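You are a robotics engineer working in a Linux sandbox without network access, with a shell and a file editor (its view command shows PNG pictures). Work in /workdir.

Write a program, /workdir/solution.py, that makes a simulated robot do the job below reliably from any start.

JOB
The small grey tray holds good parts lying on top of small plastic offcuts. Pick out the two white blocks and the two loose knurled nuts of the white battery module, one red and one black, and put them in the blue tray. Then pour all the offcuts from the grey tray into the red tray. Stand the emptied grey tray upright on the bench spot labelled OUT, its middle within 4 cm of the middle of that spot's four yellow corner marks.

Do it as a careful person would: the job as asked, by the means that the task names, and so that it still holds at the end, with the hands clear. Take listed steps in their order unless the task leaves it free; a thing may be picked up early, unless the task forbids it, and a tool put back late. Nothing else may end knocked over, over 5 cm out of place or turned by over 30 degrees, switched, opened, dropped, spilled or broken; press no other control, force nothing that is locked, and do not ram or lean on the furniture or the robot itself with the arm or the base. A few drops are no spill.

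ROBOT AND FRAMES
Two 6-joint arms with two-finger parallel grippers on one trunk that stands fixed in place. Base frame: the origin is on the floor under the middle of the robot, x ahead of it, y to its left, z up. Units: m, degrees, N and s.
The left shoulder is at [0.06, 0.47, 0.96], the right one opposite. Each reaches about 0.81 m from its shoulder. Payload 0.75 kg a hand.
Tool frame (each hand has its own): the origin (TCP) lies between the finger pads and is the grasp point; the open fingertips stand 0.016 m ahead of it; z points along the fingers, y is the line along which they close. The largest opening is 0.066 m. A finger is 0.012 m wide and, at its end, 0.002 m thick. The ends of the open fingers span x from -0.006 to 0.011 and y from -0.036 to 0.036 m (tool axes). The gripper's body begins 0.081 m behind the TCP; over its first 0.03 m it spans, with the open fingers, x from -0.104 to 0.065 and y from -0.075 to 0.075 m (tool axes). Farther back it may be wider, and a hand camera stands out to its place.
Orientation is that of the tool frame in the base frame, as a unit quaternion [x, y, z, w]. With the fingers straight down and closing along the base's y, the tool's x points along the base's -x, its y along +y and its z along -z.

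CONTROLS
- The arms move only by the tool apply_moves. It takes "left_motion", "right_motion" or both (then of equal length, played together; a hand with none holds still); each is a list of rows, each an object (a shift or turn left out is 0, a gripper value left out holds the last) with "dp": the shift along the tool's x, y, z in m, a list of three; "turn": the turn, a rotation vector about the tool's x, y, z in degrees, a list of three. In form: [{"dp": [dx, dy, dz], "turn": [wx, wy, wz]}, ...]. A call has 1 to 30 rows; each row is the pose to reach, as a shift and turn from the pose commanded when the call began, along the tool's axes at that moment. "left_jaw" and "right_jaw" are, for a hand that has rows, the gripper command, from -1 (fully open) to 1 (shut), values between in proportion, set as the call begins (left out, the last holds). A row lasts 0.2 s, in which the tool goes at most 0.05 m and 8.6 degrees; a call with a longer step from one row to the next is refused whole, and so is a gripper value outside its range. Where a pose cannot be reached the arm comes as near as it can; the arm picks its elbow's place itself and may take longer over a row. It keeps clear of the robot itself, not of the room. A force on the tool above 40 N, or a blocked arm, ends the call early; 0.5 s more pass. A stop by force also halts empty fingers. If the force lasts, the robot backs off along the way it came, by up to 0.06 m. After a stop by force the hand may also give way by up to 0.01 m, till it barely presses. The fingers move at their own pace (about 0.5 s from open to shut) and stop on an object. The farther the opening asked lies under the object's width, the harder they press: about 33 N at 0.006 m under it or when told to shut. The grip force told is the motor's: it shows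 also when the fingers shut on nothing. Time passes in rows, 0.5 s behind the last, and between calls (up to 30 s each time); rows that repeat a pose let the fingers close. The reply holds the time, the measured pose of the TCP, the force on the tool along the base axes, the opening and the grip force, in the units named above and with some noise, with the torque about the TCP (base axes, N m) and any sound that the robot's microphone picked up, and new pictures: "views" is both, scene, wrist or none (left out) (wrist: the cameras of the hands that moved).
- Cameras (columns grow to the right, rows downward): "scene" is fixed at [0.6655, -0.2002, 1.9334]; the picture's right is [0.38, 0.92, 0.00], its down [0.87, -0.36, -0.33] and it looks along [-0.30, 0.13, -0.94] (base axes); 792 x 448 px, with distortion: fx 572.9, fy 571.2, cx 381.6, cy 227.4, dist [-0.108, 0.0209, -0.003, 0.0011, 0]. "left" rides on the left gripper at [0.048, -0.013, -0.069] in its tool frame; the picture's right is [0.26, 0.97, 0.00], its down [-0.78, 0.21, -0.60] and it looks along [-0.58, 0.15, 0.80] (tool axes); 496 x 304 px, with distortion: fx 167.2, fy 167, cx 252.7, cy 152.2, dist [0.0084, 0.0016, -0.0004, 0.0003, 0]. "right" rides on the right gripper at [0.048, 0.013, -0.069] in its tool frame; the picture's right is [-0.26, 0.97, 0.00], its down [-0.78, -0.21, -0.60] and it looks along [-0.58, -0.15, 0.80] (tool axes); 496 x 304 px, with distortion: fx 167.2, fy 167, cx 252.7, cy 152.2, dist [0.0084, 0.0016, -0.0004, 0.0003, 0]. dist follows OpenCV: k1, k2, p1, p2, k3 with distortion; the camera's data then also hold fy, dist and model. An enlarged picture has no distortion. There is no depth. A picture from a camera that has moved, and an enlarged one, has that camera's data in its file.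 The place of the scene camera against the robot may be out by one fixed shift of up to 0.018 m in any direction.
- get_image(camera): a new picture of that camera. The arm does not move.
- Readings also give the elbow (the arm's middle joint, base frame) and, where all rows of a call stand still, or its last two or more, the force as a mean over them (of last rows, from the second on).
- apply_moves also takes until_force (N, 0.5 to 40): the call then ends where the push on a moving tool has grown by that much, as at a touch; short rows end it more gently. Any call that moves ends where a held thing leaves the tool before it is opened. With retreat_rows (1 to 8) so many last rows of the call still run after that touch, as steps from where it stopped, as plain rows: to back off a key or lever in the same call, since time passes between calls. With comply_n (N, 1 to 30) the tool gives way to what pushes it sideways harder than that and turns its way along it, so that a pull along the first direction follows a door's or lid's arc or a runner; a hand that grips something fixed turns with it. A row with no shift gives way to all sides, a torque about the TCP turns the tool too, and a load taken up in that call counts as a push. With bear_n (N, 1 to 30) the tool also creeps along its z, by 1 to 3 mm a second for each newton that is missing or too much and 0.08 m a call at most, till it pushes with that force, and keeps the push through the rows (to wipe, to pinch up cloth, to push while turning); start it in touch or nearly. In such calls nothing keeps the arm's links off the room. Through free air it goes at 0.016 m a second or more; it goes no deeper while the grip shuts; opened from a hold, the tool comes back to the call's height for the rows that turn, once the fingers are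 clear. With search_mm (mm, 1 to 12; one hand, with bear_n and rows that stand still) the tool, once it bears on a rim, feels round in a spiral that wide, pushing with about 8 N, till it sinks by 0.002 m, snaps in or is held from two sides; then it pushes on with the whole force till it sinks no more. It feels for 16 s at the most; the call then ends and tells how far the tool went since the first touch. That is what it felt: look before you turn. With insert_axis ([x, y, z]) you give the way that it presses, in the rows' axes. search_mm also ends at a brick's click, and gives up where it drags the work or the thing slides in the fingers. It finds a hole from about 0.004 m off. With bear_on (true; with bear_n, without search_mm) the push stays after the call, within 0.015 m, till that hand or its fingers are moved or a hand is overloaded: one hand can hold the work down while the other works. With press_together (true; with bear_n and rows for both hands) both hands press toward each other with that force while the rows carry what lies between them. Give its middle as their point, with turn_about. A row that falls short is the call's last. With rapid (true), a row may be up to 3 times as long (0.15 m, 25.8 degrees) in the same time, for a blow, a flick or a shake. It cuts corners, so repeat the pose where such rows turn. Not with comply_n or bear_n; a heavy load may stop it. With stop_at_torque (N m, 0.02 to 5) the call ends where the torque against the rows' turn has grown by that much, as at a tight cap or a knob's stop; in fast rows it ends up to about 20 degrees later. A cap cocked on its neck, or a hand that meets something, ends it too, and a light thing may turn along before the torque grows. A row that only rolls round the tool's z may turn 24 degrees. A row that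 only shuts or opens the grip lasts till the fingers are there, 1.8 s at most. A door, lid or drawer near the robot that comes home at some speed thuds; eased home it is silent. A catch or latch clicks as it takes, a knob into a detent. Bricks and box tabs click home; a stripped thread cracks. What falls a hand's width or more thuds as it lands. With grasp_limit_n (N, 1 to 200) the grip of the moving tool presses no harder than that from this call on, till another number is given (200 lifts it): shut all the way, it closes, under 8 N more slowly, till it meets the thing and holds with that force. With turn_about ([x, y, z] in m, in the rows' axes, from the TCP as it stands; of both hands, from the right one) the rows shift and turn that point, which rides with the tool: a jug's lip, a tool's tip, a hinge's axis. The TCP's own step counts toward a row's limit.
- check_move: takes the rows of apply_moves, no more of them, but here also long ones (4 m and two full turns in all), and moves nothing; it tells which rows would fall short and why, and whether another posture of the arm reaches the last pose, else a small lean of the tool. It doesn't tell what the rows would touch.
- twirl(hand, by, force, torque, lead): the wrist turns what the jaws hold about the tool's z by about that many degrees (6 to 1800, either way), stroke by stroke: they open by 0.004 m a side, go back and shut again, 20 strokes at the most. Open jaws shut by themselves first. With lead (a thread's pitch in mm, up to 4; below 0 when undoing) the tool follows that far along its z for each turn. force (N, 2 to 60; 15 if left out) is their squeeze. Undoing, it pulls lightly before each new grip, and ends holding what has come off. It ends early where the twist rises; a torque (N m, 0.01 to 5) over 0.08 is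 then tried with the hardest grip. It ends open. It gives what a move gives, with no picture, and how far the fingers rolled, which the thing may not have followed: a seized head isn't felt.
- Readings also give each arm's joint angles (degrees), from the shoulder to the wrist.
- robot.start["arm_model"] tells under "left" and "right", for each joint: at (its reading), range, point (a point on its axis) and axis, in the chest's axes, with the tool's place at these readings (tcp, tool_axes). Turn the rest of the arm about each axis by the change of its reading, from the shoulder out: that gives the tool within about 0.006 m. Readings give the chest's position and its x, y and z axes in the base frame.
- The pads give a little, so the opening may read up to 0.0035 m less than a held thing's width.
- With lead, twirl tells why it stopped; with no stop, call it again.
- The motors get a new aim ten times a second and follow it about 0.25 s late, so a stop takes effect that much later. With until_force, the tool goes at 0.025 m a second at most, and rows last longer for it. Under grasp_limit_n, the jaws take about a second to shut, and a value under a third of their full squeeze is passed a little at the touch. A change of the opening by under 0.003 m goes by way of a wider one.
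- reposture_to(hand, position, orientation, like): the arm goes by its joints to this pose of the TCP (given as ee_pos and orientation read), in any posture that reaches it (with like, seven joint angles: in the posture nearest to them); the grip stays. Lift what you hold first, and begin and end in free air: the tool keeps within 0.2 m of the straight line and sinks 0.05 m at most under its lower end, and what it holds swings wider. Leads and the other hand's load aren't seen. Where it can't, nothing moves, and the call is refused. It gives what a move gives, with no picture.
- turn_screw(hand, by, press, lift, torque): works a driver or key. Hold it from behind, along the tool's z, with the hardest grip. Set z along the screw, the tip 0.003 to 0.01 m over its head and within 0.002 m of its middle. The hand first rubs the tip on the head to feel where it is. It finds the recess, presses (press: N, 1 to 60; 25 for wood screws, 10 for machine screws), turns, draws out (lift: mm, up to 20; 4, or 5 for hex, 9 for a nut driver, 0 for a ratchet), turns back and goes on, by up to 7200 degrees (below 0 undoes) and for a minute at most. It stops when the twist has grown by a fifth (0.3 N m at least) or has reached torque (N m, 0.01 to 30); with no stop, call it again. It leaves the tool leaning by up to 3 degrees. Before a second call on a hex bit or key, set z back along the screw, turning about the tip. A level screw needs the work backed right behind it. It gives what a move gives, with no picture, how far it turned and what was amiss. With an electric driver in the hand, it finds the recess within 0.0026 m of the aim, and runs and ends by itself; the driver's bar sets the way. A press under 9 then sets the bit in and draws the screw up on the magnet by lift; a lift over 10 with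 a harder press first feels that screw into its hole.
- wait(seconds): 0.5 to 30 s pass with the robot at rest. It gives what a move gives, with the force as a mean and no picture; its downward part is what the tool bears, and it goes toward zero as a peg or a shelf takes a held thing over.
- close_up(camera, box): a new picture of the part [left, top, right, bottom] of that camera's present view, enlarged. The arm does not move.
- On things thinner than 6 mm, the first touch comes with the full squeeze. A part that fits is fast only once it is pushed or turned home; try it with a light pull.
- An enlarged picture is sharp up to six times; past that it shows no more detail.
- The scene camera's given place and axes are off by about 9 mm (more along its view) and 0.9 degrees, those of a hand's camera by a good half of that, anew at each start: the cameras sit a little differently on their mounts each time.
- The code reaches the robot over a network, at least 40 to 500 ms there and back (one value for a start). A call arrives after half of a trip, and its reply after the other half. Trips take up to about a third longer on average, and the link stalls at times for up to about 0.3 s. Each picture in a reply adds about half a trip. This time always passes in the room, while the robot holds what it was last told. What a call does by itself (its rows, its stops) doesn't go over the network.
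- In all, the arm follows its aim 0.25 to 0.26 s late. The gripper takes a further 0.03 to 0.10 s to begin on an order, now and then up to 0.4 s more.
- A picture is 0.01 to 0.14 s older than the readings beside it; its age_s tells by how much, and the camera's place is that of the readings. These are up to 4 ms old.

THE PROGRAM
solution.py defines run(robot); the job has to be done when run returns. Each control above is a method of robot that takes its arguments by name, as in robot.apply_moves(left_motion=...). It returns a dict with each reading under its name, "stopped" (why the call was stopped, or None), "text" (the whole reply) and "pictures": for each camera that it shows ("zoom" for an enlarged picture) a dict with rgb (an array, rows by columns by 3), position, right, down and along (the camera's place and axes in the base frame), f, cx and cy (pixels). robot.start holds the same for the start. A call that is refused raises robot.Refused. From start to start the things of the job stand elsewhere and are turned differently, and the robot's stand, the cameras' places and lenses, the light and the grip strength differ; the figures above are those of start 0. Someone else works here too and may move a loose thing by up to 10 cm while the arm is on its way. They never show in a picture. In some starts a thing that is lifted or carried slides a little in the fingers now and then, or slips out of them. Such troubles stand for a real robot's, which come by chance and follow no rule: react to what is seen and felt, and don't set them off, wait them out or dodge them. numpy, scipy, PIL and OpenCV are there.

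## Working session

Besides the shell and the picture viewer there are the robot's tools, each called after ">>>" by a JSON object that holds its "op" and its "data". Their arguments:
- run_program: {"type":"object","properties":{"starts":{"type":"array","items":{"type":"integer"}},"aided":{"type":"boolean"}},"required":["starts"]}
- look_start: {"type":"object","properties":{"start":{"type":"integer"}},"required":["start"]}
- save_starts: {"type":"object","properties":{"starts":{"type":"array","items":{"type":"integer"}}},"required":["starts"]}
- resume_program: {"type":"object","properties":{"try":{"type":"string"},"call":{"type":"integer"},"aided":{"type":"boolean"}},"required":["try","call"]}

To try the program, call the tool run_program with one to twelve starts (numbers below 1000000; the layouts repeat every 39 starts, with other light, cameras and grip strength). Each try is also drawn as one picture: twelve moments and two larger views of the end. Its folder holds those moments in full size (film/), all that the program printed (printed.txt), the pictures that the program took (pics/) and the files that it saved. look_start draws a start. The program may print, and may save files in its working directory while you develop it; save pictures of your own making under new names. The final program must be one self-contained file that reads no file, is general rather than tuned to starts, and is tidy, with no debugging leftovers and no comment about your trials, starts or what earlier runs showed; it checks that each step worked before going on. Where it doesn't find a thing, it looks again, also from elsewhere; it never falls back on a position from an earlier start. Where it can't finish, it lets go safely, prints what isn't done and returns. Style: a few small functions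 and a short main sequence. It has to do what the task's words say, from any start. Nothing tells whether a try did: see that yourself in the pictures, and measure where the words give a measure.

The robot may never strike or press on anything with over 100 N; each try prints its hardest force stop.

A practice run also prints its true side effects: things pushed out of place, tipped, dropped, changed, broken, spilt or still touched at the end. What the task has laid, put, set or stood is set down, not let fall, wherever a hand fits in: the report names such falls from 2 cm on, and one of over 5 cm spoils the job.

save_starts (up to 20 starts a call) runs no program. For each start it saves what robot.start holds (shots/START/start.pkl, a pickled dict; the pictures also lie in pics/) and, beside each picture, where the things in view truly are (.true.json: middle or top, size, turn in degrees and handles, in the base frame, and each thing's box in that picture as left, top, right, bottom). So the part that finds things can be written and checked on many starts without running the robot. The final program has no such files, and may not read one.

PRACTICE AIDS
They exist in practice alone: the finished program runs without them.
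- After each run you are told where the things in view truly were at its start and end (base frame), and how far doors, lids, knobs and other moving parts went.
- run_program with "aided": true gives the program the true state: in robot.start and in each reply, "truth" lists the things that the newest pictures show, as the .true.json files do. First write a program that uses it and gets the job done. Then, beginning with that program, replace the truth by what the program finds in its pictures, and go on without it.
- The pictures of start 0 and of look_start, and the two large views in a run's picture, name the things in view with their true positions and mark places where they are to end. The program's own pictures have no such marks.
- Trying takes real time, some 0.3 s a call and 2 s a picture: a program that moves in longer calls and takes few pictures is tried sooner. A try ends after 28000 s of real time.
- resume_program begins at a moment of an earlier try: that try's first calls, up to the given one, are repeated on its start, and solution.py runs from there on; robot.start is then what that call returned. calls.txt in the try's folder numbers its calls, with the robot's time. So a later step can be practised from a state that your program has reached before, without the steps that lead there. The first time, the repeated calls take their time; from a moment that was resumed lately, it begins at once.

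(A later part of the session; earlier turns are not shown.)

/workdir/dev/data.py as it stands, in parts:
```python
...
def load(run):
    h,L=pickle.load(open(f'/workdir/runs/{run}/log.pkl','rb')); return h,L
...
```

View /workdir/dev/a.png

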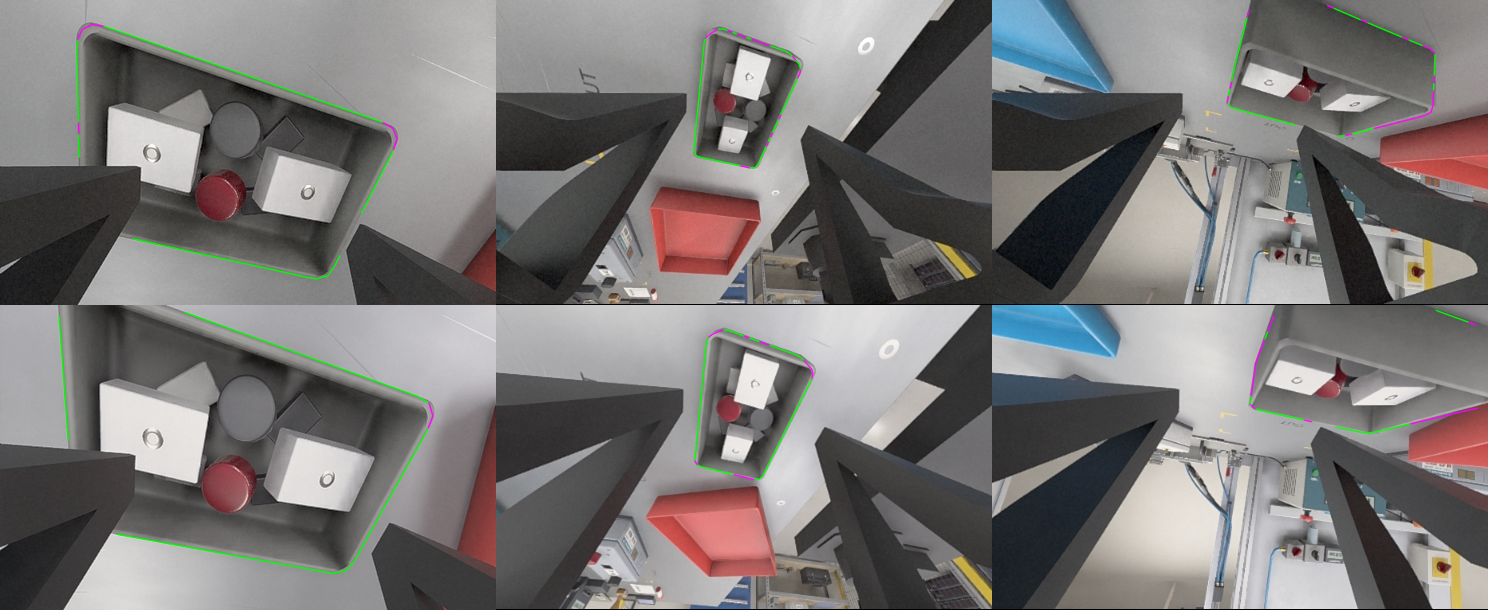

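```bash
cd /workdir && ls -la . dev runs && cat dev/kin.py && cat dev/vis.py
```

```text
.:
total 32
drwxr-xr-x  7 agent agent 4096 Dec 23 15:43 .
drwxr-xr-x 22 root  root  4096 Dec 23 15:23 ..
drwxr-xr-x  2 agent agent 4096 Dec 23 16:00 dev
drwxr-xr-x  2 agent agent 4096 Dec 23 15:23 pics
drwxr-xr-x  8 agent agent 4096 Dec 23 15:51 runs
drwxr-xr-x 41 agent agent 4096 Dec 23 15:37 shots
-rw-r--r--  1 agent agent 3819 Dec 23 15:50 solution.py
drwxr-xr-x  3 agent agent 4096 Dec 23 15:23 start0

dev:
total 77232
drwxr-xr-x 2 agent agent     4096 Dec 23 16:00 .
drwxr-xr-x 7 agent agent     4096 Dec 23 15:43 ..
-rw-r--r-- 1 agent agent  1237373 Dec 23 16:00 a.png
-rw-r--r-- 1 agent agent  1737843 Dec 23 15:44 b.png
-rw-r--r-- 1 agent agent      193 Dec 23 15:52 data.py
-rw-r--r-- 1 agent agent     1790 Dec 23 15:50 kin.py
-rw-r--r-- 1 agent agent  4819403 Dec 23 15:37 m0.png
-rw-r--r-- 1 agent agent  4666698 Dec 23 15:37 m10.png
-rw-r--r-- 1 agent agent  4758040 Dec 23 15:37 m20.png
-rw-r--r-- 1 agent agent  3913413 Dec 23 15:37 m30.png
-rw-r--r-- 1 agent agent      558 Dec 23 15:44 mont.py
-rw-r--r-- 1 agent agent     1522 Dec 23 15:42 probe_lib.py
-rw-r--r-- 1 agent agent     1082 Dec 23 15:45 t1.py
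-rw-r--r-- 1 agent agent     3324 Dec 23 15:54 t2.py
-rw-r--r-- 1 agent agent 21942120 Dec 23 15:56 t3.pkl
-rw-r--r-- 1 agent agent     2788 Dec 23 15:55 t3.py
-rw-r--r-- 1 agent agent 35938153 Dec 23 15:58 t4.pkl
-rw-r--r-- 1 agent agent     4278 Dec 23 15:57 t4.py
-rw-r--r-- 1 agent agent     4075 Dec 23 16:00 t5.py
-rw-r--r-- 1 agent agent     4318 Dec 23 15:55 vis.py

runs:
total 32
drwxr-xr-x 8 agent agent 4096 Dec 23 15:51 .
drwxr-xr-x 7 agent agent 4096 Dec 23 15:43 ..
drwxr-xr-x 4 agent agent 4096 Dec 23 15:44 003_start0
drwxr-xr-x 4 agent agent 4096 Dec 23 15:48 004_start0
drwxr-xr-x 4 agent agent 4096 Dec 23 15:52 005_start1
drwxr-xr-x 4 agent agent 4096 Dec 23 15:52 005_start15
drwxr-xr-x 4 agent agent 4096 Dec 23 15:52 005_start18
drwxr-xr-x 4 agent agent 4096 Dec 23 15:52 005_start3
import numpy as np, pickle, time
from scipy.spatial.transform import Rotation as Rot
L1,L2,LH,OFF=0.3059,0.3,0.2,np.radians(11.25)
def SH(h): return np.array([0.06,0.47 if h=='left' else -0.47,0.96])
def Rz(a): c,s=np.cos(a),np.sin(a); return np.array([[c,-s,0],[s,c,0],[0,0,1.]])
def Ry(a): c,s=np.cos(a),np.sin(a); return np.array([[c,0,s],[0,1.,0],[-s,0,c]])
def fk(h,q):
    A=Rz(q[0])@Ry(q[1]+OFF); B=Rz(q[0])@Ry(q[1]+q[2]); C=B@Rz(q[3]); R=C@Ry(q[4])@Rz(q[5])
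    e=SH(h)+L1*A[:,2]; w=e+L2*B[:,2]; p=w+LH*R[:,2]
    ax=[np.array([0,0,1.]),A[:,1],A[:,1],B[:,2],C[:,1],R[:,2]]; pt=[SH(h),SH(h),e,w,w,w]
    J=np.array([np.r_[np.cross(a,p-o),a] for a,o in zip(ax,pt)]).T
    return p,R,J
def ik(h,p,R,like):
    w=p-LH*R[:,2]-SH(h); d=np.linalg.norm(w); yaw=np.arctan2(w[1],w[0])
    a=np.arctan2(np.hypot(w[0],w[1]),w[2])-np.arccos(np.clip((L1**2+d*d-L2**2)/(2*L1*d),-1,1))
    b=np.pi-np.arccos(np.clip((L1**2+L2**2-d*d)/(2*L1*L2),-1,1))
    M=(Rz(yaw)@Ry(a+b)).T@R
    e=np.array([np.arctan2(M[1,2],M[0,2]),np.arccos(np.clip(M[2,2],-1,1)),np.arctan2(M[2,1],-M[2,0])])
    c=[like[3:]+(x-like[3:]+np.pi)%(2*np.pi)-np.pi for x in (e,e*[1,-1,1]+[np.pi,0,np.pi])]
    return np.r_[yaw,a-OFF,b+OFF,min(c,key=lambda x:abs(x-like[3:]).sum())]
def qread(h,o):
    q=np.radians(np.delete(o[h+'_joint angles'],2))
    return q*[-1,1,1,-1,1,-1] if h=='left' else q
def pread(h,o): return np.array(o[h+'_ee_pos']),Rot.from_quat(o[h+'_orientation']).as_matrix()
def tool(head=0,tilt=0,roll=0): return Rz(np.radians(head))@Ry(np.radians(180-tilt))@Rz(np.radians(roll))
def rv(R): return Rot.from_matrix(R).as_rotvec(degrees=True)
def proj(pic,X):
    d=np.array(X)-pic['position']; z=d@pic['along']
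    return np.array([pic['cx']+pic['f']*(d@pic['right'])/z, pic['cy']+pic['f']*(d@pic['down'])/z])
import numpy as np, cv2
from scipy.spatial.transform import Rotation as Rot
def rot(v): return cv2.Rodrigues(np.asarray(v,float))[0]
def project(pic,pos,axes,X):
    d=(np.asarray(X)-pos)@axes
    z=np.maximum(d[...,2],1e-3); x,y=d[...,0]/z,d[...,1]/z
    k1,k2,p1,p2,k3=pic.get('dist',np.zeros(5))
    r=np.minimum(x*x+y*y,4.0); g=1+r*(k1+r*(k2+r*k3))
    u=x*g+2*p1*x*y+p2*(r+2*x*x); v=y*g+p1*(r+2*y*y)+2*p2*x*y
    return np.stack([pic['cx']+pic['f']*u,pic['cy']+pic.get('fy',pic['f'])*v],-1)
def axes_of(pic): return np.array([pic['right'],pic['down'],pic['along']]).T
def sample(img,uv):
    m=uv.reshape(uv.shape[0],-1,2).astype(np.float32)
    return cv2.remap(img,m[...,0],m[...,1],cv2.INTER_LINEAR,borderMode=cv2.BORDER_REPLICATE).reshape(uv.shape[:-1]+img.shape[2:])
def edge_points(img,seg,reach):
    """seg (n,2,2); bright side is to the left of a->b when y is down."""
    t=seg[:,1]-seg[:,0]; n=np.c_[t[:,1],-t[:,0]]/(np.linalg.norm(t,axis=1)[:,None]+1e-9)
    off=np.arange(-np.ceil(reach)-1,np.ceil(reach)+1.1,0.5)
    pts=seg[:,0,None,None]+np.linspace(.1,.9,5)[:,None,None]*t[:,None,None]+off[:,None]*n[:,None,None]
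    prof=sample(img,pts).mean(1)
    g=prof[:,2:]-prof[:,:-2]; off=off[1:-1]
    k=np.argmax((g*np.exp(-.5*(off/reach)**2))[:,1:-1],1)+1; i=np.arange(len(k))
    a,b,c=g[i,k-1],g[i,k],g[i,k+1]
    sub=np.clip(.5*(a-c)/np.minimum(a-2*b+c,-1e-6),-1,1)*.5
    return seg.mean(1)+(off[k]+sub)[:,None]*n,n,b/(prof[i,k+1]+10)
def split(a,b,n):
    p=np.linspace(a,b,n+1); return np.stack([p[:-1],p[1:]],1)
from scipy.optimize import least_squares
def finger_corner(side,w,h,near,outer):
    return np.array([.0081+.209*h if near else -.0015-.363*h, side*(w/2+(.0027+.411*h if outer else .1*h)), .016-h])
def finger_edges(w):
    out=[]
    for s in(1,-1):
        c=lambda *a:finger_corner(s,w,*a)
        e=np.r_[split(c(.035,1,1),c(.002,1,1),6),split(c(0,1,0),c(0,0,0),4)[1:3],split(c(.002,0,0),c(.035,0,0),6)]
        out.append(e if s<0 else e[:,::-1])
    return np.concatenate(out)
def finger_mask(pic,pos,ax,w):
    m=np.zeros(pic['rgb'].shape[:2],np.uint8)
    for s in(1,-1):
        P=[finger_corner(s,w,h,a,b) for h in(0,.02,.04,.06) for a in(0,1) for b in(0,1)]
        cv2.fillConvexPoly(m,cv2.convexHull(np.clip(project(pic,pos,ax,P),-9e3,9e3).astype(np.int32)),1)
    return cv2.dilate(m,np.ones((7,7),np.uint8))
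def fit_edges(img,model,x0,sigma,reaches,mask=None,least=.05,prior=None):
    x=np.array(x0,float); prior=x.copy() if prior is None else prior; H,W=img.shape
    for reach in reaches:
        seg,use=model(x)
        use=use&((seg>2)&(seg<[W-3,H-3])).all((1,2))
        if mask is not None: use&=~sample(mask,seg).any(1)
        q,n,s=edge_points(img,seg,reach); ok=use&(s>least); wt=np.minimum(s/(3*least),1)*ok
        def res(v): return wt*((model(prior+v*sigma)[0].mean(1)-q)*n).sum(1)
        c=max(.4,reach/5)
        v=least_squares(lambda v:np.r_[c*np.sign(r:=res(v))*np.sqrt(np.log1p((r/c)**2))/.5,v],(x-prior)/sigma,method='lm',diff_step=None,max_nfev=100).x
        x=prior+v*sigma
    d=((model(x)[0].mean(1)-q)*n).sum(1)
    return x,dict(d=d,ok=ok,use=use,s=s,q=q,seg=seg)
def grey(rgb,s=.8): return cv2.GaussianBlur(rgb.astype('f4').mean(2),(0,0),s)
def calibrate(pic,pos,ax,rgb,w):
    g=cv2.GaussianBlur(rgb.max(2).astype('f4'),(0,0),.8); E=finger_edges(w)
    G=np.stack(np.meshgrid(*[np.arange(-.018,.0181,.0015)]*3),-1).reshape(-1,3)
    S=project(pic,pos+G[:,None,None],ax,E)
    t=S[:,:,1]-S[:,:,0]; n=np.stack([t[...,1],-t[...,0]],-1); n/=np.linalg.norm(n,axis=-1)[...,None]
    lg=np.log(g+10); mid=S.mean(2)
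    sc=np.clip(sample(lg,mid+3*n)-sample(lg,mid-3*n),-.5,.7).mean(1)
    x,i=fit_edges(g,lambda x:(project(pic,pos+x[:3],rot(x[3:])@ax,E),np.ones(len(E),bool)),np.r_[G[np.argmax(sc)],0,0,0],np.array([.02]*3+[.012]*3),(5,3,2,1.5))
    return pos+x[:3],rot(x[3:])@ax,np.mean(i['ok']&(abs(i['d'])<.7))
def tray_edges(L,W,H,rim=.003,inset=(0,0,0)):
    E=[];N=[];K=[]
    for k,(a,b,n) in enumerate(((L,W,6),(W,L,4),(L,W,6),(W,L,4))):
        R=rot([0,0,k*np.pi/2])
        for kind,(o,z) in enumerate(((inset[0],H),(rim+inset[1],H),(inset[2],0))):
            E.append(split(np.array([a/2-.008,b/2-o,z]),np.array([-a/2+.008,b/2-o,z]),n)@R.T); N+=[R[:,1]]*n; K+=[kind]*n
    return np.concatenate(E)[:,::-1],np.array(N),np.array(K)
```

```bash
cd /workdir && cat dev/t5.py && cat dev/data.py && cat dev/mont.py && cat solution.py && cat dev/probe_lib.py | head -80
```

```text
import sys; sys.path.insert(0,'/workdir/dev')
from kin import *; from data import *; from vis import *; from mont import mont
def rounded(L,W,rc,rings):
    a=np.linspace(0,np.pi/2,4); P=[]
    for inset,z in rings:
        for k,(sx,sy) in enumerate(((1,1),(-1,1),(-1,-1),(1,-1))):
            P+=[[sx*(L/2-rc)+(rc-inset)*np.cos(t+k*np.pi/2),sy*(W/2-rc)+(rc-inset)*np.sin(t+k*np.pi/2),z] for t in a]
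    return np.array(P)
def outline(P,pos,ax,n):
    d=(P-pos)@ax; uv=(d[:,:2]/d[:,2:]).astype('f4'); k=cv2.convexHull(uv,returnPoints=False)[:,0]; k=np.r_[k,k[0]]
    s=np.r_[0,np.cumsum(np.linalg.norm(np.diff(uv[k],axis=0),axis=1))]; t=np.linspace(0,s[-1],n+1)
    w=np.c_[P[k],np.ones(len(k))]/d[k,2:]
    Q=np.array([np.interp(t,s,c) for c in w.T]).T; Q=Q[:,:3]/Q[:,3:]
    return np.stack([Q[:-1],Q[1:]],1)
def edge_pts(img,seg,reach,z):
    t=seg[:,1]-seg[:,0]; n=np.c_[t[:,1],-t[:,0]]/(np.linalg.norm(t,axis=1)[:,None]+1e-9)
    k=max(1,int(round(reach/2)))+1
    off=np.arange(-np.ceil(reach*1.5)-k/2,np.ceil(reach*1.5)+k/2+.1,0.5)
    pts=seg[:,0,None,None]+np.linspace(.1,.9,5)[:,None,None]*t[:,None,None]+off[:,None]*n[:,None,None]
    prof=sample(img,pts).mean(1)
    g=prof[:,:-2*k]-prof[:,2*k:]; off=off[k:-k]
    k=np.argmax((g*np.exp(-.5*(off/reach)**2))[:,1:-1],1)+1; i=np.arange(len(k))
    a,b,c=g[i,k-1],g[i,k],g[i,k+1]
    sub=np.clip(.5*(a-c)/np.minimum(a-2*b+c,-1e-6),-1,1)*.5
    return seg.mean(1)+(off[k]+sub)[:,None]*n,n,b
def hue(rgb):
    f=np.log(cv2.GaussianBlur(rgb.astype('f4'),(0,0),.8)+8); return f[...,0]*.3+f[...,1]*.7-f[...,2]
def fit(pic,img,cam,P,x,sigma,reaches,mask,prior,least,n=80):
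    H,W=mask.shape
    for reach in reaches:
        Q=outline(P,*cam(x),n); seg=project(pic,*cam(x),Q)
        use=((seg>3)&(seg<[W-4,H-4])).all((1,2))&~sample(mask,seg).any(1)
        q,nn,s=edge_pts(img,seg,reach,1); ok=use&(s>least); wt=np.minimum(s/least/2,1)*ok; c=max(.5,reach/4)
        f=lambda x:((project(pic,*cam(x),Q).mean(1)-q)*nn).sum(1)
        for it in range(4):
            r=f(x); J=np.array([(f(x+np.eye(len(x))[k]*sigma[k]*1e-3)-r)*1e3 for k in range(len(x))]).T
            w=wt**2/(1+(r/c)**2)/c**2
            x=x-sigma*np.linalg.solve(J.T@(w[:,None]*J)+np.eye(len(x)),J.T@(w*r)+(x-prior)/sigma)
    return x,f(x),ok,use,np.sqrt(np.diag(np.linalg.inv(J.T@(w[:,None]*J)+np.eye(len(x)))))*sigma,project(pic,*cam(x),Q),s
GREY=rounded(.12,.075,.007,[(.0015,.04),(.0004,.0396),(0,.0385),(0,.0015),(.0004,.0004),(.0015,0)])
if __name__=='__main__':
  ims=[];OUT=[]
  for run in RUNS:
    h,L=load(run); s=L[0][2]; p,R=pread(h,s); c=s['pictures'][h]
    S=np.array([t for t in s['truth'] if t['name']=='scrap tray'][0]['centre']); S[2]=.88
    mx=np.max([o['pictures'][h]['rgb'] for t,_,o in L if t in('a','start')],0)
    mp,ma,qual=calibrate(c,R.T@(c['position']-p),R.T@axes_of(c),mx,s[h+'_width'])
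    P=GREY@Rz(np.pi/2).T+S; x=np.zeros(6); print(run)
    for tag,cmd,o in L:
        if h+'_ee_pos' in o: last=o
        if tag in('scene','repo','m','l','start','ez','hz','e','h'): continue
        pic=o['pictures'].get(h,o['pictures'].get('zoom')); p,R=pread(h,last); w=last[h+'_width']
        def cam(x): Rr=rot(x[3:])@R; return p+x[:3]+Rr@mp,Rr@ma
        img=hue(pic['rgb']); mask=finger_mask(pic,mp,ma,w); best=None
        for x0 in(x,np.zeros(6)):
            r=fit(pic,img,cam,P,x0,np.array([.01]*3+[.06]*3),(14,9,5,3,2,2),mask,np.zeros(6),.008); sc=(r[2]&(abs(r[1])<.8)).sum()
            if best is None or sc>best[0]: best=(sc,*r)
        sc,x,d,ok,use,sd,sg,st=best
        print(' %-3s'%tag[:3],'dp',np.round(x[:3]*1000,1),'dr',np.round(np.degrees(x[3:]),1),'in %d/%d'%(sc,use.sum()),'sd %.2f'%np.degrees(sd[3:].max()),'%.3f'%np.median(st[use]))
        if run in RUNS[:2] and tag in('bz','g','k'):
            im=(255*(pic['rgb']/255)**.7).astype('u1')
            for a,uu,k,dd in zip(sg,use,ok,d):
                if uu: cv2.line(im,tuple((a[0]*16).astype(int)),tuple((a[1]*16).astype(int)),(0,255,0) if k and abs(dd)<.8 else (255,0,255),1,cv2.LINE_AA,4)
            ims.append(im)
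  mont(ims,'dev/a.png',3,1)
import pickle,glob,numpy as np
def load(run):
    h,L=pickle.load(open(f'/workdir/runs/{run}/log.pkl','rb')); return h,L
RUNS=sorted(r.split('/')[-1] for r in glob.glob('/workdir/runs/005_*'))
import sys
from PIL import Image
def mont(files,out,cols=2,scale=1.0):
    ims=[Image.open(f).convert('RGB') if isinstance(f,str) else Image.fromarray(f) for f in files]
    ims=[i.resize((int(i.width*scale),int(i.height*scale)),Image.BICUBIC) for i in ims]
    w=max(i.width for i in ims);h=max(i.height for i in ims)
    W=Image.new('RGB',(w*cols,h*((len(ims)+cols-1)//cols)))
    for j,i in enumerate(ims): W.paste(i,((j%cols)*w,(j//cols)*h))
    W.save(out)
if __name__=='__main__':
    mont(sys.argv[4:],sys.argv[1],int(sys.argv[2]),float(sys.argv[3]))
import numpy as np, pickle, time
from scipy.spatial.transform import Rotation as Rot
L1,L2,LH,OFF=0.3059,0.3,0.2,np.radians(11.25)
def SH(h): return np.array([0.06,0.47 if h=='left' else -0.47,0.96])
def Rz(a): c,s=np.cos(a),np.sin(a); return np.array([[c,-s,0],[s,c,0],[0,0,1.]])
def Ry(a): c,s=np.cos(a),np.sin(a); return np.array([[c,0,s],[0,1.,0],[-s,0,c]])
def fk(h,q):
    A=Rz(q[0])@Ry(q[1]+OFF); B=Rz(q[0])@Ry(q[1]+q[2]); C=B@Rz(q[3]); R=C@Ry(q[4])@Rz(q[5])
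    e=SH(h)+L1*A[:,2]; w=e+L2*B[:,2]; p=w+LH*R[:,2]
    ax=[np.array([0,0,1.]),A[:,1],A[:,1],B[:,2],C[:,1],R[:,2]]; pt=[SH(h),SH(h),e,w,w,w]
    J=np.array([np.r_[np.cross(a,p-o),a] for a,o in zip(ax,pt)]).T
    return p,R,J
def ik(h,p,R,like):
    w=p-LH*R[:,2]-SH(h); d=np.linalg.norm(w); yaw=np.arctan2(w[1],w[0])
    a=np.arctan2(np.hypot(w[0],w[1]),w[2])-np.arccos(np.clip((L1**2+d*d-L2**2)/(2*L1*d),-1,1))
    b=np.pi-np.arccos(np.clip((L1**2+L2**2-d*d)/(2*L1*L2),-1,1))
    M=(Rz(yaw)@Ry(a+b)).T@R
    e=np.array([np.arctan2(M[1,2],M[0,2]),np.arccos(np.clip(M[2,2],-1,1)),np.arctan2(M[2,1],-M[2,0])])
    c=[like[3:]+(x-like[3:]+np.pi)%(2*np.pi)-np.pi for x in (e,e*[1,-1,1]+[np.pi,0,np.pi])]
    return np.r_[yaw,a-OFF,b+OFF,min(c,key=lambda x:abs(x-like[3:]).sum())]
def qread(h,o):
    q=np.radians(np.delete(o[h+'_joint angles'],2))
    return q*[-1,1,1,-1,1,-1] if h=='left' else q
def pread(h,o): return np.array(o[h+'_ee_pos']),Rot.from_quat(o[h+'_orientation']).as_matrix()
def tool(head=0,tilt=0,roll=0): return Rz(np.radians(head))@Ry(np.radians(180-tilt))@Rz(np.radians(roll))
def rv(R): return Rot.from_matrix(R).as_rotvec(degrees=True)
def proj(pic,X):
    d=np.array(X)-pic['position']; z=d@pic['along']
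    return np.array([pic['cx']+pic['f']*(d@pic['right'])/z, pic['cy']+pic['f']*(d@pic['down'])/z])
LOG=[]
def run(robot):
    T=robot.start['truth']
    if isinstance(T,dict): T=T['things']
    S=np.array([t for t in T if t['name']=='scrap tray'][0]['centre']); S[2]=0
    h='left' if S[1]>0 else 'right'
    st={}
    def rec(tag,o): LOG.append((tag,st.get('cmd'),o)); return o
    rec('start',robot.start)
    sc=robot.start['pictures']['scene']; c=proj(sc,S+[0,0,0.9])
    rec('scene',robot.close_up(camera='scene',box=[int(c[0]-60),int(c[1]-45),int(c[0]+60),int(c[1]+45)]))
    def repo(p,R):
        st['cmd']=(np.array(p),R)
        rec('repo',robot.reposture_to(hand=h,position=list(map(float,p)),orientation=list(Rot.from_matrix(R).as_quat())))
    def go(tag,p,R,zoom=False,**k):
        p0,R0=st['cmd']; dp=R0.T@(p-p0); w=rv(R0.T@R)
        n=int(max(2,np.ceil(np.linalg.norm(dp)/0.03),np.ceil(np.linalg.norm(w)/8)))
        rows=[{'dp':list(dp*i/n),'turn':list(w*i/n)} for i in range(1,n+1)]
        st['cmd']=(np.array(p),R)
        o=rec(tag,robot.apply_moves(**{h+'_motion':rows+rows[-1:]},**k))
        if o['stopped']: print(tag,o['stopped'])
        if zoom: rec(tag+'z',robot.close_up(camera=h,box=[120,0,380,170]))
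    V=dict(views='wrist')
    repo(S+[-0.02,0,1.07],tool(0))
    go('a',S+[0,0,1.05],tool(0),**V)
    go('b',S+[0,0,1.0],tool(0),True,**V)
    go('c',S+[0.016,0,0.96],tool(0),True,**V,**{h+'_jaw':-0.1})
    go('d',S+[0,0.035,1.0],tool(-90),**V,**{h+'_jaw':-1})
    go('e',S+[0,0.035,0.96],tool(-90),True,**V,**{h+'_jaw':-0.1})
    go('f',S+[0,0,1.0],tool(0),**V,**{h+'_jaw':-1})
    go('g',S+[0,-0.035,1.0],tool(90),**V)
    go('h',S+[0,-0.035,0.96],tool(90),True,**V,**{h+'_jaw':-0.1})
    go('i',S+[0,0,1.0],tool(0),**V,**{h+'_jaw':-1})
    go('j',S+[-0.06,-0.058,1.0],tool(0,45),**V)
    go('k',S+[-0.03,-0.058,0.965],tool(0,45),**V)
    go('l',S+[0,-0.15,0.98],tool(-60 if h=='left' else 10,35),views='both')
    go('m',S+[0.16,0.03,0.99],tool(-25 if h=='left' else 25,45),**V)
    go('n',S+[0,0,1.0],tool(0),**V)
    repo(S+[0,0,1.0],tool(0))
    pickle.dump((h,LOG),open('log.pkl','wb'))
import numpy as np, pickle, time
from scipy.spatial.transform import Rotation as Rot
LOG=[]
class P:
    def __init__(s, robot):
        s.r=robot; s.last=robot.start; LOG.append(('start',robot.start))
    def call(s,name,tag='',**k):
        o=getattr(s.r,name)(**k)
        LOG.append((name+':'+tag,o))
        if 'left_ee_pos' in o: s.last=o
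        return o
    def pose(s,h):
        return np.array(s.last[h+'_ee_pos']), Rot.from_quat(s.last[h+'_orientation'])
    def move(s,h,p,R,tag='',step=0.03,hold=1,**k):
        p0,R0=s.pose(h)
        dp=R0.inv().apply(np.array(p)-p0); w=(R0.inv()*R).as_rotvec(degrees=True)
        n=int(max(1,np.ceil(np.linalg.norm(dp)/step),np.ceil(np.linalg.norm(w)/8)))
        rows=[{'dp':list(dp*i/n),'turn':list(w*i/n)} for i in range(1,n+1)]
        rows+= [rows[-1]]*hold
        o=s.call('apply_moves',tag,**{h+'_motion':rows},**k)
        p1,R1=s.pose(h)
        print(tag,'t',o['clock'],'err mm',np.round((p1-p)*1000,1),'deg',np.round((R1*R.inv()).as_rotvec(degrees=True),1),'F',o[h+'_ft_force'],'q',o[h+'_joint angles'],o['stopped'])
        return o
    def save(s):
        pickle.dump(LOG,open('log.pkl','wb'))
DOWN=Rot.from_quat([0,1,0,0])
def tool(head=0,tilt=0,roll=0):
    return Rot.from_euler('z',head,degrees=True)*Rot.from_euler('y',-tilt,degrees=True)*DOWN*Rot.from_euler('z',roll,degrees=True)
def proj(pic,X):
    d=np.array(X)-pic['position']; z=d@pic['along']
    return np.array([pic['cx']+pic['f']*(d@pic['right'])/z, pic['cy']+pic['f']*(d@pic['down'])/z])
```

View /workdir/start0/pics/000_scene.png

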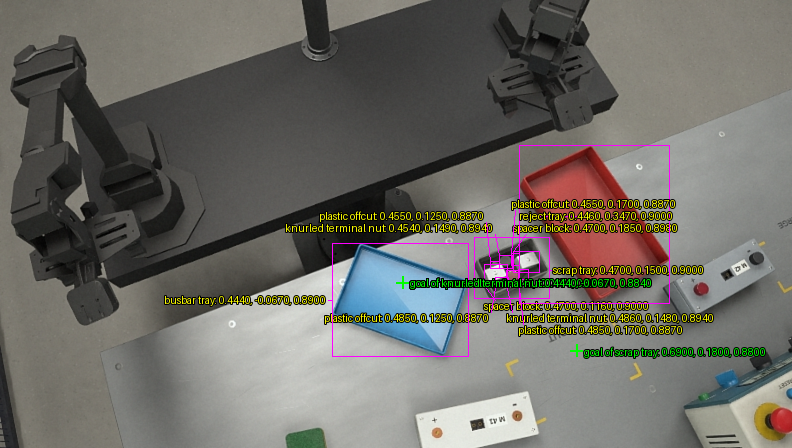

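View /workdir/dev/a.png

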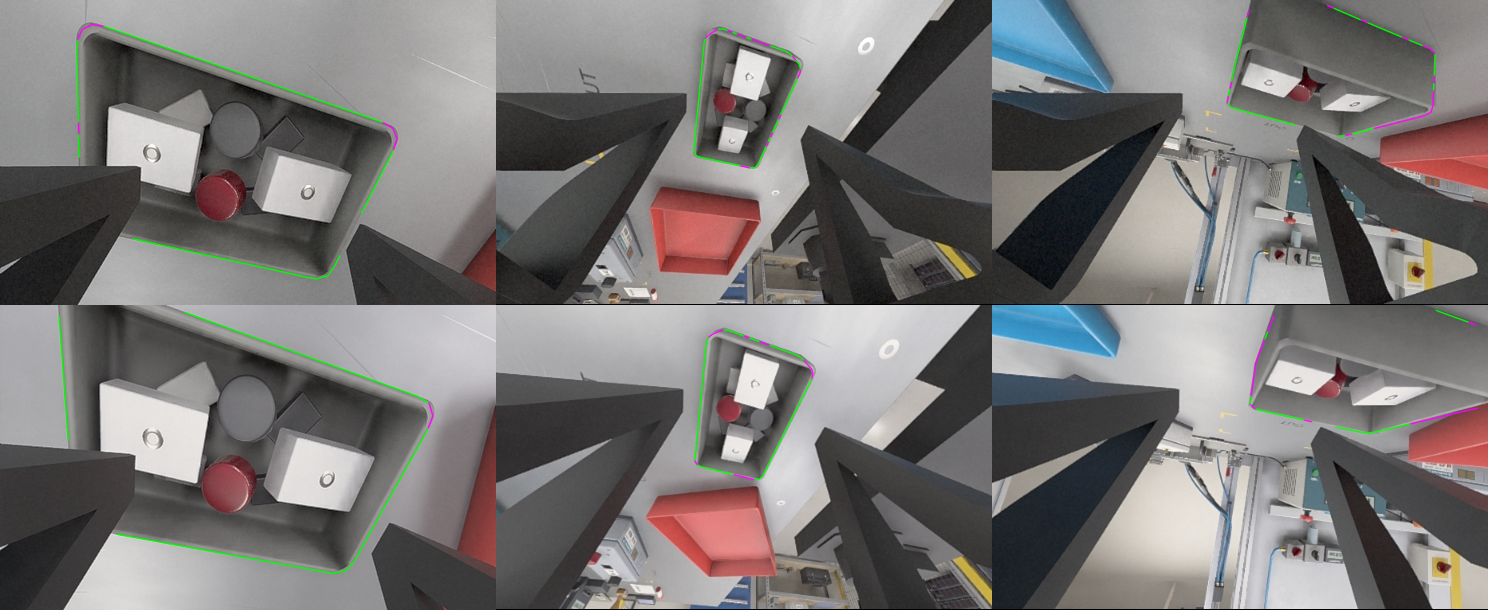

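```bash
cd /workdir && python3 -c "
import json
for t in json.load(open('shots/0/pics/000_scene.true.json'))['things']: print(t)
import pickle
s=pickle.load(open('shots/0/start.pkl','rb'))
print(s.keys())
print({k:(v if k!='rgb' else v.shape) for k,v in s['pictures']['scene'].items()})
"
python3 - <<'E'
import json,numpy as np
for i in range(39):
    T={t['name']:t for t in json.load(open(f'/workdir/shots/{i}/pics/000_scene.true.json'))['things']}
    g=np.array(T['scrap tray']['centre'])
    s=f'{i:2d} g {g[0]:.2f} {g[1]:.2f}'
    for n in ('busbar tray','reject tray'):
        if n in T:
            t=T[n]; c=np.array(t.get('centre',t.get('top')))-g; s+=f" | {n[:3]} {c[0]:.3f} {c[1]:.3f} yaw {t['yaw']:.0f}"
    for n in T:
        if 'M41' in n and 'nut' not in n and 'centre' in T[n]:
            t=T[n]; c=np.array(t['centre'])-g; s+=f" | {n} {c[0]:.3f} {c[1]:.3f} yaw {t.get('yaw',0):.0f}"
    print(s)
E
```

```text
{'name': 'spacer block', 'centre': [0.47, 0.116, 0.9], 'size': [0.036, 0.026, 0.02], 'yaw': 90.0, 'tilt': 0, 'foot_top_z': [0.89, 0.91], 'box': [484, 264, 507, 285]}
{'name': 'busbar tray', 'top': [0.444, -0.067, 0.884], 'size': [0.214, 0.144], 'yaw': 48.0}
{'name': 'spacer block', 'centre': [0.47, 0.185, 0.898], 'size': [0.04, 0.026, 0.018], 'yaw': 89.0, 'tilt': 13, 'foot_top_z': [0.884, 0.911], 'box': [513, 251, 539, 272]}
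{'name': 'knurled terminal nut', 'centre': [0.486, 0.148, 0.894], 'size': [0.023, 0.023, 0.014], 'yaw': 89.0, 'tilt': 18, 'foot_top_z': [0.883, 0.905], 'box': [506, 270, 519, 283]}
{'name': 'knurled terminal nut', 'centre': [0.454, 0.149, 0.894], 'size': [0.023, 0.023, 0.014], 'yaw': 92.0, 'tilt': 16, 'foot_top_z': [0.883, 0.905], 'box': [499, 255, 512, 268]}
{'name': 'scrap tray', 'centre': [0.47, 0.15, 0.9], 'size': [0.12, 0.075, 0.04], 'yaw': 90.0, 'tilt': 0, 'foot_top_z': [0.88, 0.92], 'box': [474, 237, 549, 298]}
{'name': 'reject tray', 'centre': [0.446, 0.347, 0.9], 'size': [0.28, 0.17, 0.04], 'yaw': -175.0, 'tilt': 0, 'foot_top_z': [0.88, 0.92], 'box': [519, 145, 669, 303]}
{'name': 'plastic offcut', 'centre': [0.485, 0.125, 0.887], 'size': [0.022, 0.014, 0.006], 'yaw': 90.0, 'tilt': 0, 'foot_top_z': [0.884, 0.89], 'box': [495, 277, 508, 287]}
{'name': 'plastic offcut', 'centre': [0.485, 0.17, 0.887], 'size': [0.022, 0.014, 0.006], 'yaw': 110.0, 'tilt': 0, 'foot_top_z': [0.884, 0.89], 'box': [518, 269, 528, 279]}
{'name': 'plastic offcut', 'centre': [0.455, 0.125, 0.887], 'size': [0.022, 0.014, 0.006], 'yaw': 130.0, 'tilt': 0, 'foot_top_z': [0.884, 0.89], 'box': [490, 261, 499, 268]}
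{'name': 'plastic offcut', 'centre': [0.455, 0.17, 0.887], 'size': [0.022, 0.014, 0.006], 'yaw': 150.0, 'tilt': 0, 'foot_top_z': [0.884, 0.89], 'box': [511, 253, 519, 265]}
{'name': 'outfeed spot', 'top': [0.69, 0.18, 0.88], 'size': [0.22, 0.12], 'yaw': 90.0}
{'name': 'busbar tray', 'centre': [0.444, -0.067, 0.89], 'size': [0.22, 0.15, 0.02], 'yaw': 48.0, 'tilt': 0, 'foot_top_z': [0.88, 0.9], 'box': [332, 243, 468, 356]}
dict_keys(['stopped', 'text', 'clock', 'left_ee_pos', 'left_orientation', 'left_ft_force', 'left_ft_torque', 'left_width', 'left_grip_force', 'left_joint angles', 'left_elbow', 'right_ee_pos', 'right_orientation', 'right_ft_force', 'right_ft_torque', 'right_width', 'right_grip_force', 'right_joint angles', 'right_elbow', 'chest position', 'chest axes', 'pictures', 'arm_model'])
{'position': array([ 0.6655, -0.2002,  1.9334]), 'right': array([0.384 , 0.9233, 0.    ]), 'down': array([ 0.8721, -0.3627, -0.3287]), 'along': array([-0.3035,  0.1262, -0.9445]), 'f': 572.9, 'cx': 381.6, 'cy': 227.4, 'fy': 571.2, 'dist': array([-0.108 ,  0.0209, -0.003 ,  0.0011,  0.    ]), 'model': 'radial', 'age_s': 0.114, 'rgb': (448, 792, 3)}
 0 g 0.47 0.15 | bus -0.026 -0.217 yaw 48 | rej -0.024 0.197 yaw -175
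 1 g 0.42 0.10 | bus 0.019 -0.256 yaw 168 | rej 0.003 0.309 yaw 91
 2 g 0.42 0.10 | bus 0.006 -0.253 yaw -45 | rej -0.001 0.233 yaw 82
 3 g 0.42 -0.10 | bus -0.007 -0.340 yaw 91 | rej 0.001 0.359 yaw -88
 4 g 0.47 0.15 | bus 0.037 -0.246 yaw 47 | rej -0.046 0.248 yaw -73
 5 g 0.47 0.15 | bus -0.014 -0.281 yaw -142 | rej -0.034 0.262 yaw 114
 6 g 0.42 0.10 | bus -0.066 -0.255 yaw 89 | rej 0.008 0.239 yaw 82
 7 g 0.42 -0.20 | bus -0.028 -0.208 yaw -3 | rej -0.006 0.376 yaw -81
 8 g 0.42 0.10 | bus -0.070 -0.247 yaw 91 | rej -0.006 0.300 yaw -104
 9 g 0.42 0.10 | bus -0.012 -0.298 yaw -71 | rej 0.014 0.268 yaw 99
10 g 0.42 0.10 | bus 0.040 -0.260 yaw -67 | rej 0.002 0.280 yaw -93
11 g 0.42 0.10 | bus 0.018 -0.285 yaw 95 | rej 0.001 0.264 yaw -102
12 g 0.37 0.15 | bus -0.047 -0.280 yaw -70 | rej -0.038 0.286 yaw -80
13 g 0.42 0.10 | bus -0.034 -0.288 yaw -163 | rej -0.008 0.231 yaw -77
14 g 0.42 0.10 | bus -0.006 -0.279 yaw 124 | rej 0.025 0.318 yaw -92
15 g 0.47 0.15 | bus -0.020 -0.283 yaw 96 | rej -0.037 0.273 yaw -63
16 g 0.47 0.15 | bus -0.070 -0.313 yaw 80 | rej -0.012 0.232 yaw -97
17 g 0.42 -0.20 | bus 0.077 -0.224 yaw -85 | rej -0.034 0.320 yaw 55
18 g 0.37 0.10 | bus -0.017 -0.194 yaw -82 | rej -0.031 0.353 yaw -121
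19 g 0.37 0.10 | bus -0.040 -0.278 yaw -120 | rej -0.033 0.380 yaw 66
20 g 0.37 0.15 | bus 0.002 -0.287 yaw 99 | rej 0.019 0.320 yaw -94
21 g 0.47 0.15 | bus -0.040 -0.335 yaw 133 | rej -0.033 0.265 yaw 63
22 g 0.42 0.10 | bus -0.036 -0.294 yaw -177 | rej -0.009 0.403 yaw 113
23 g 0.47 0.15 | bus 0.031 -0.263 yaw -50 | rej -0.056 0.225 yaw 94
24 g 0.37 0.10 | bus 0.040 -0.281 yaw -65 | rej -0.044 0.293 yaw -74
25 g 0.42 0.10 | bus 0.001 -0.307 yaw 168 | rej -0.018 0.275 yaw 120
26 g 0.42 0.10 | bus 0.004 -0.237 yaw 177 | rej -0.024 0.296 yaw 124
27 g 0.37 0.15 | bus -0.022 -0.234 yaw 7 | rej -0.034 0.291 yaw -99
28 g 0.42 -0.20 | bus 0.058 -0.208 yaw 49 | rej -0.048 0.304 yaw 89
29 g 0.47 0.15 | bus 0.077 -0.288 yaw -90 | rej 0.008 0.237 yaw -79
30 g 0.42 0.10 | bus -0.035 -0.323 yaw -51 | rej -0.019 0.369 yaw -82
31 g 0.42 0.10 | bus -0.050 -0.197 yaw 98 | rej -0.028 0.252 yaw 119
32 g 0.37 0.15 | bus -0.010 -0.258 yaw -16 | rej 0.018 0.319 yaw -98
33 g 0.37 0.10 | bus -0.013 -0.236 yaw 121 | rej -0.028 0.341 yaw -1
34 g 0.42 0.10 | bus 0.019 -0.228 yaw -112 | rej -0.022 0.347 yaw 118
35 g 0.37 0.15 | bus -0.038 -0.273 yaw 104 | rej 0.030 0.318 yaw -93
36 g 0.47 0.15 | bus -0.022 -0.282 yaw -106 | rej -0.008 0.267 yaw -67
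37 g 0.37 -0.25 | bus -0.004 -0.213 yaw -51 | rej -0.005 0.309 yaw -86
38 g 0.37 -0.05 | bus -0.014 -0.171 yaw -169 | rej -0.032 0.194 yaw 175
```

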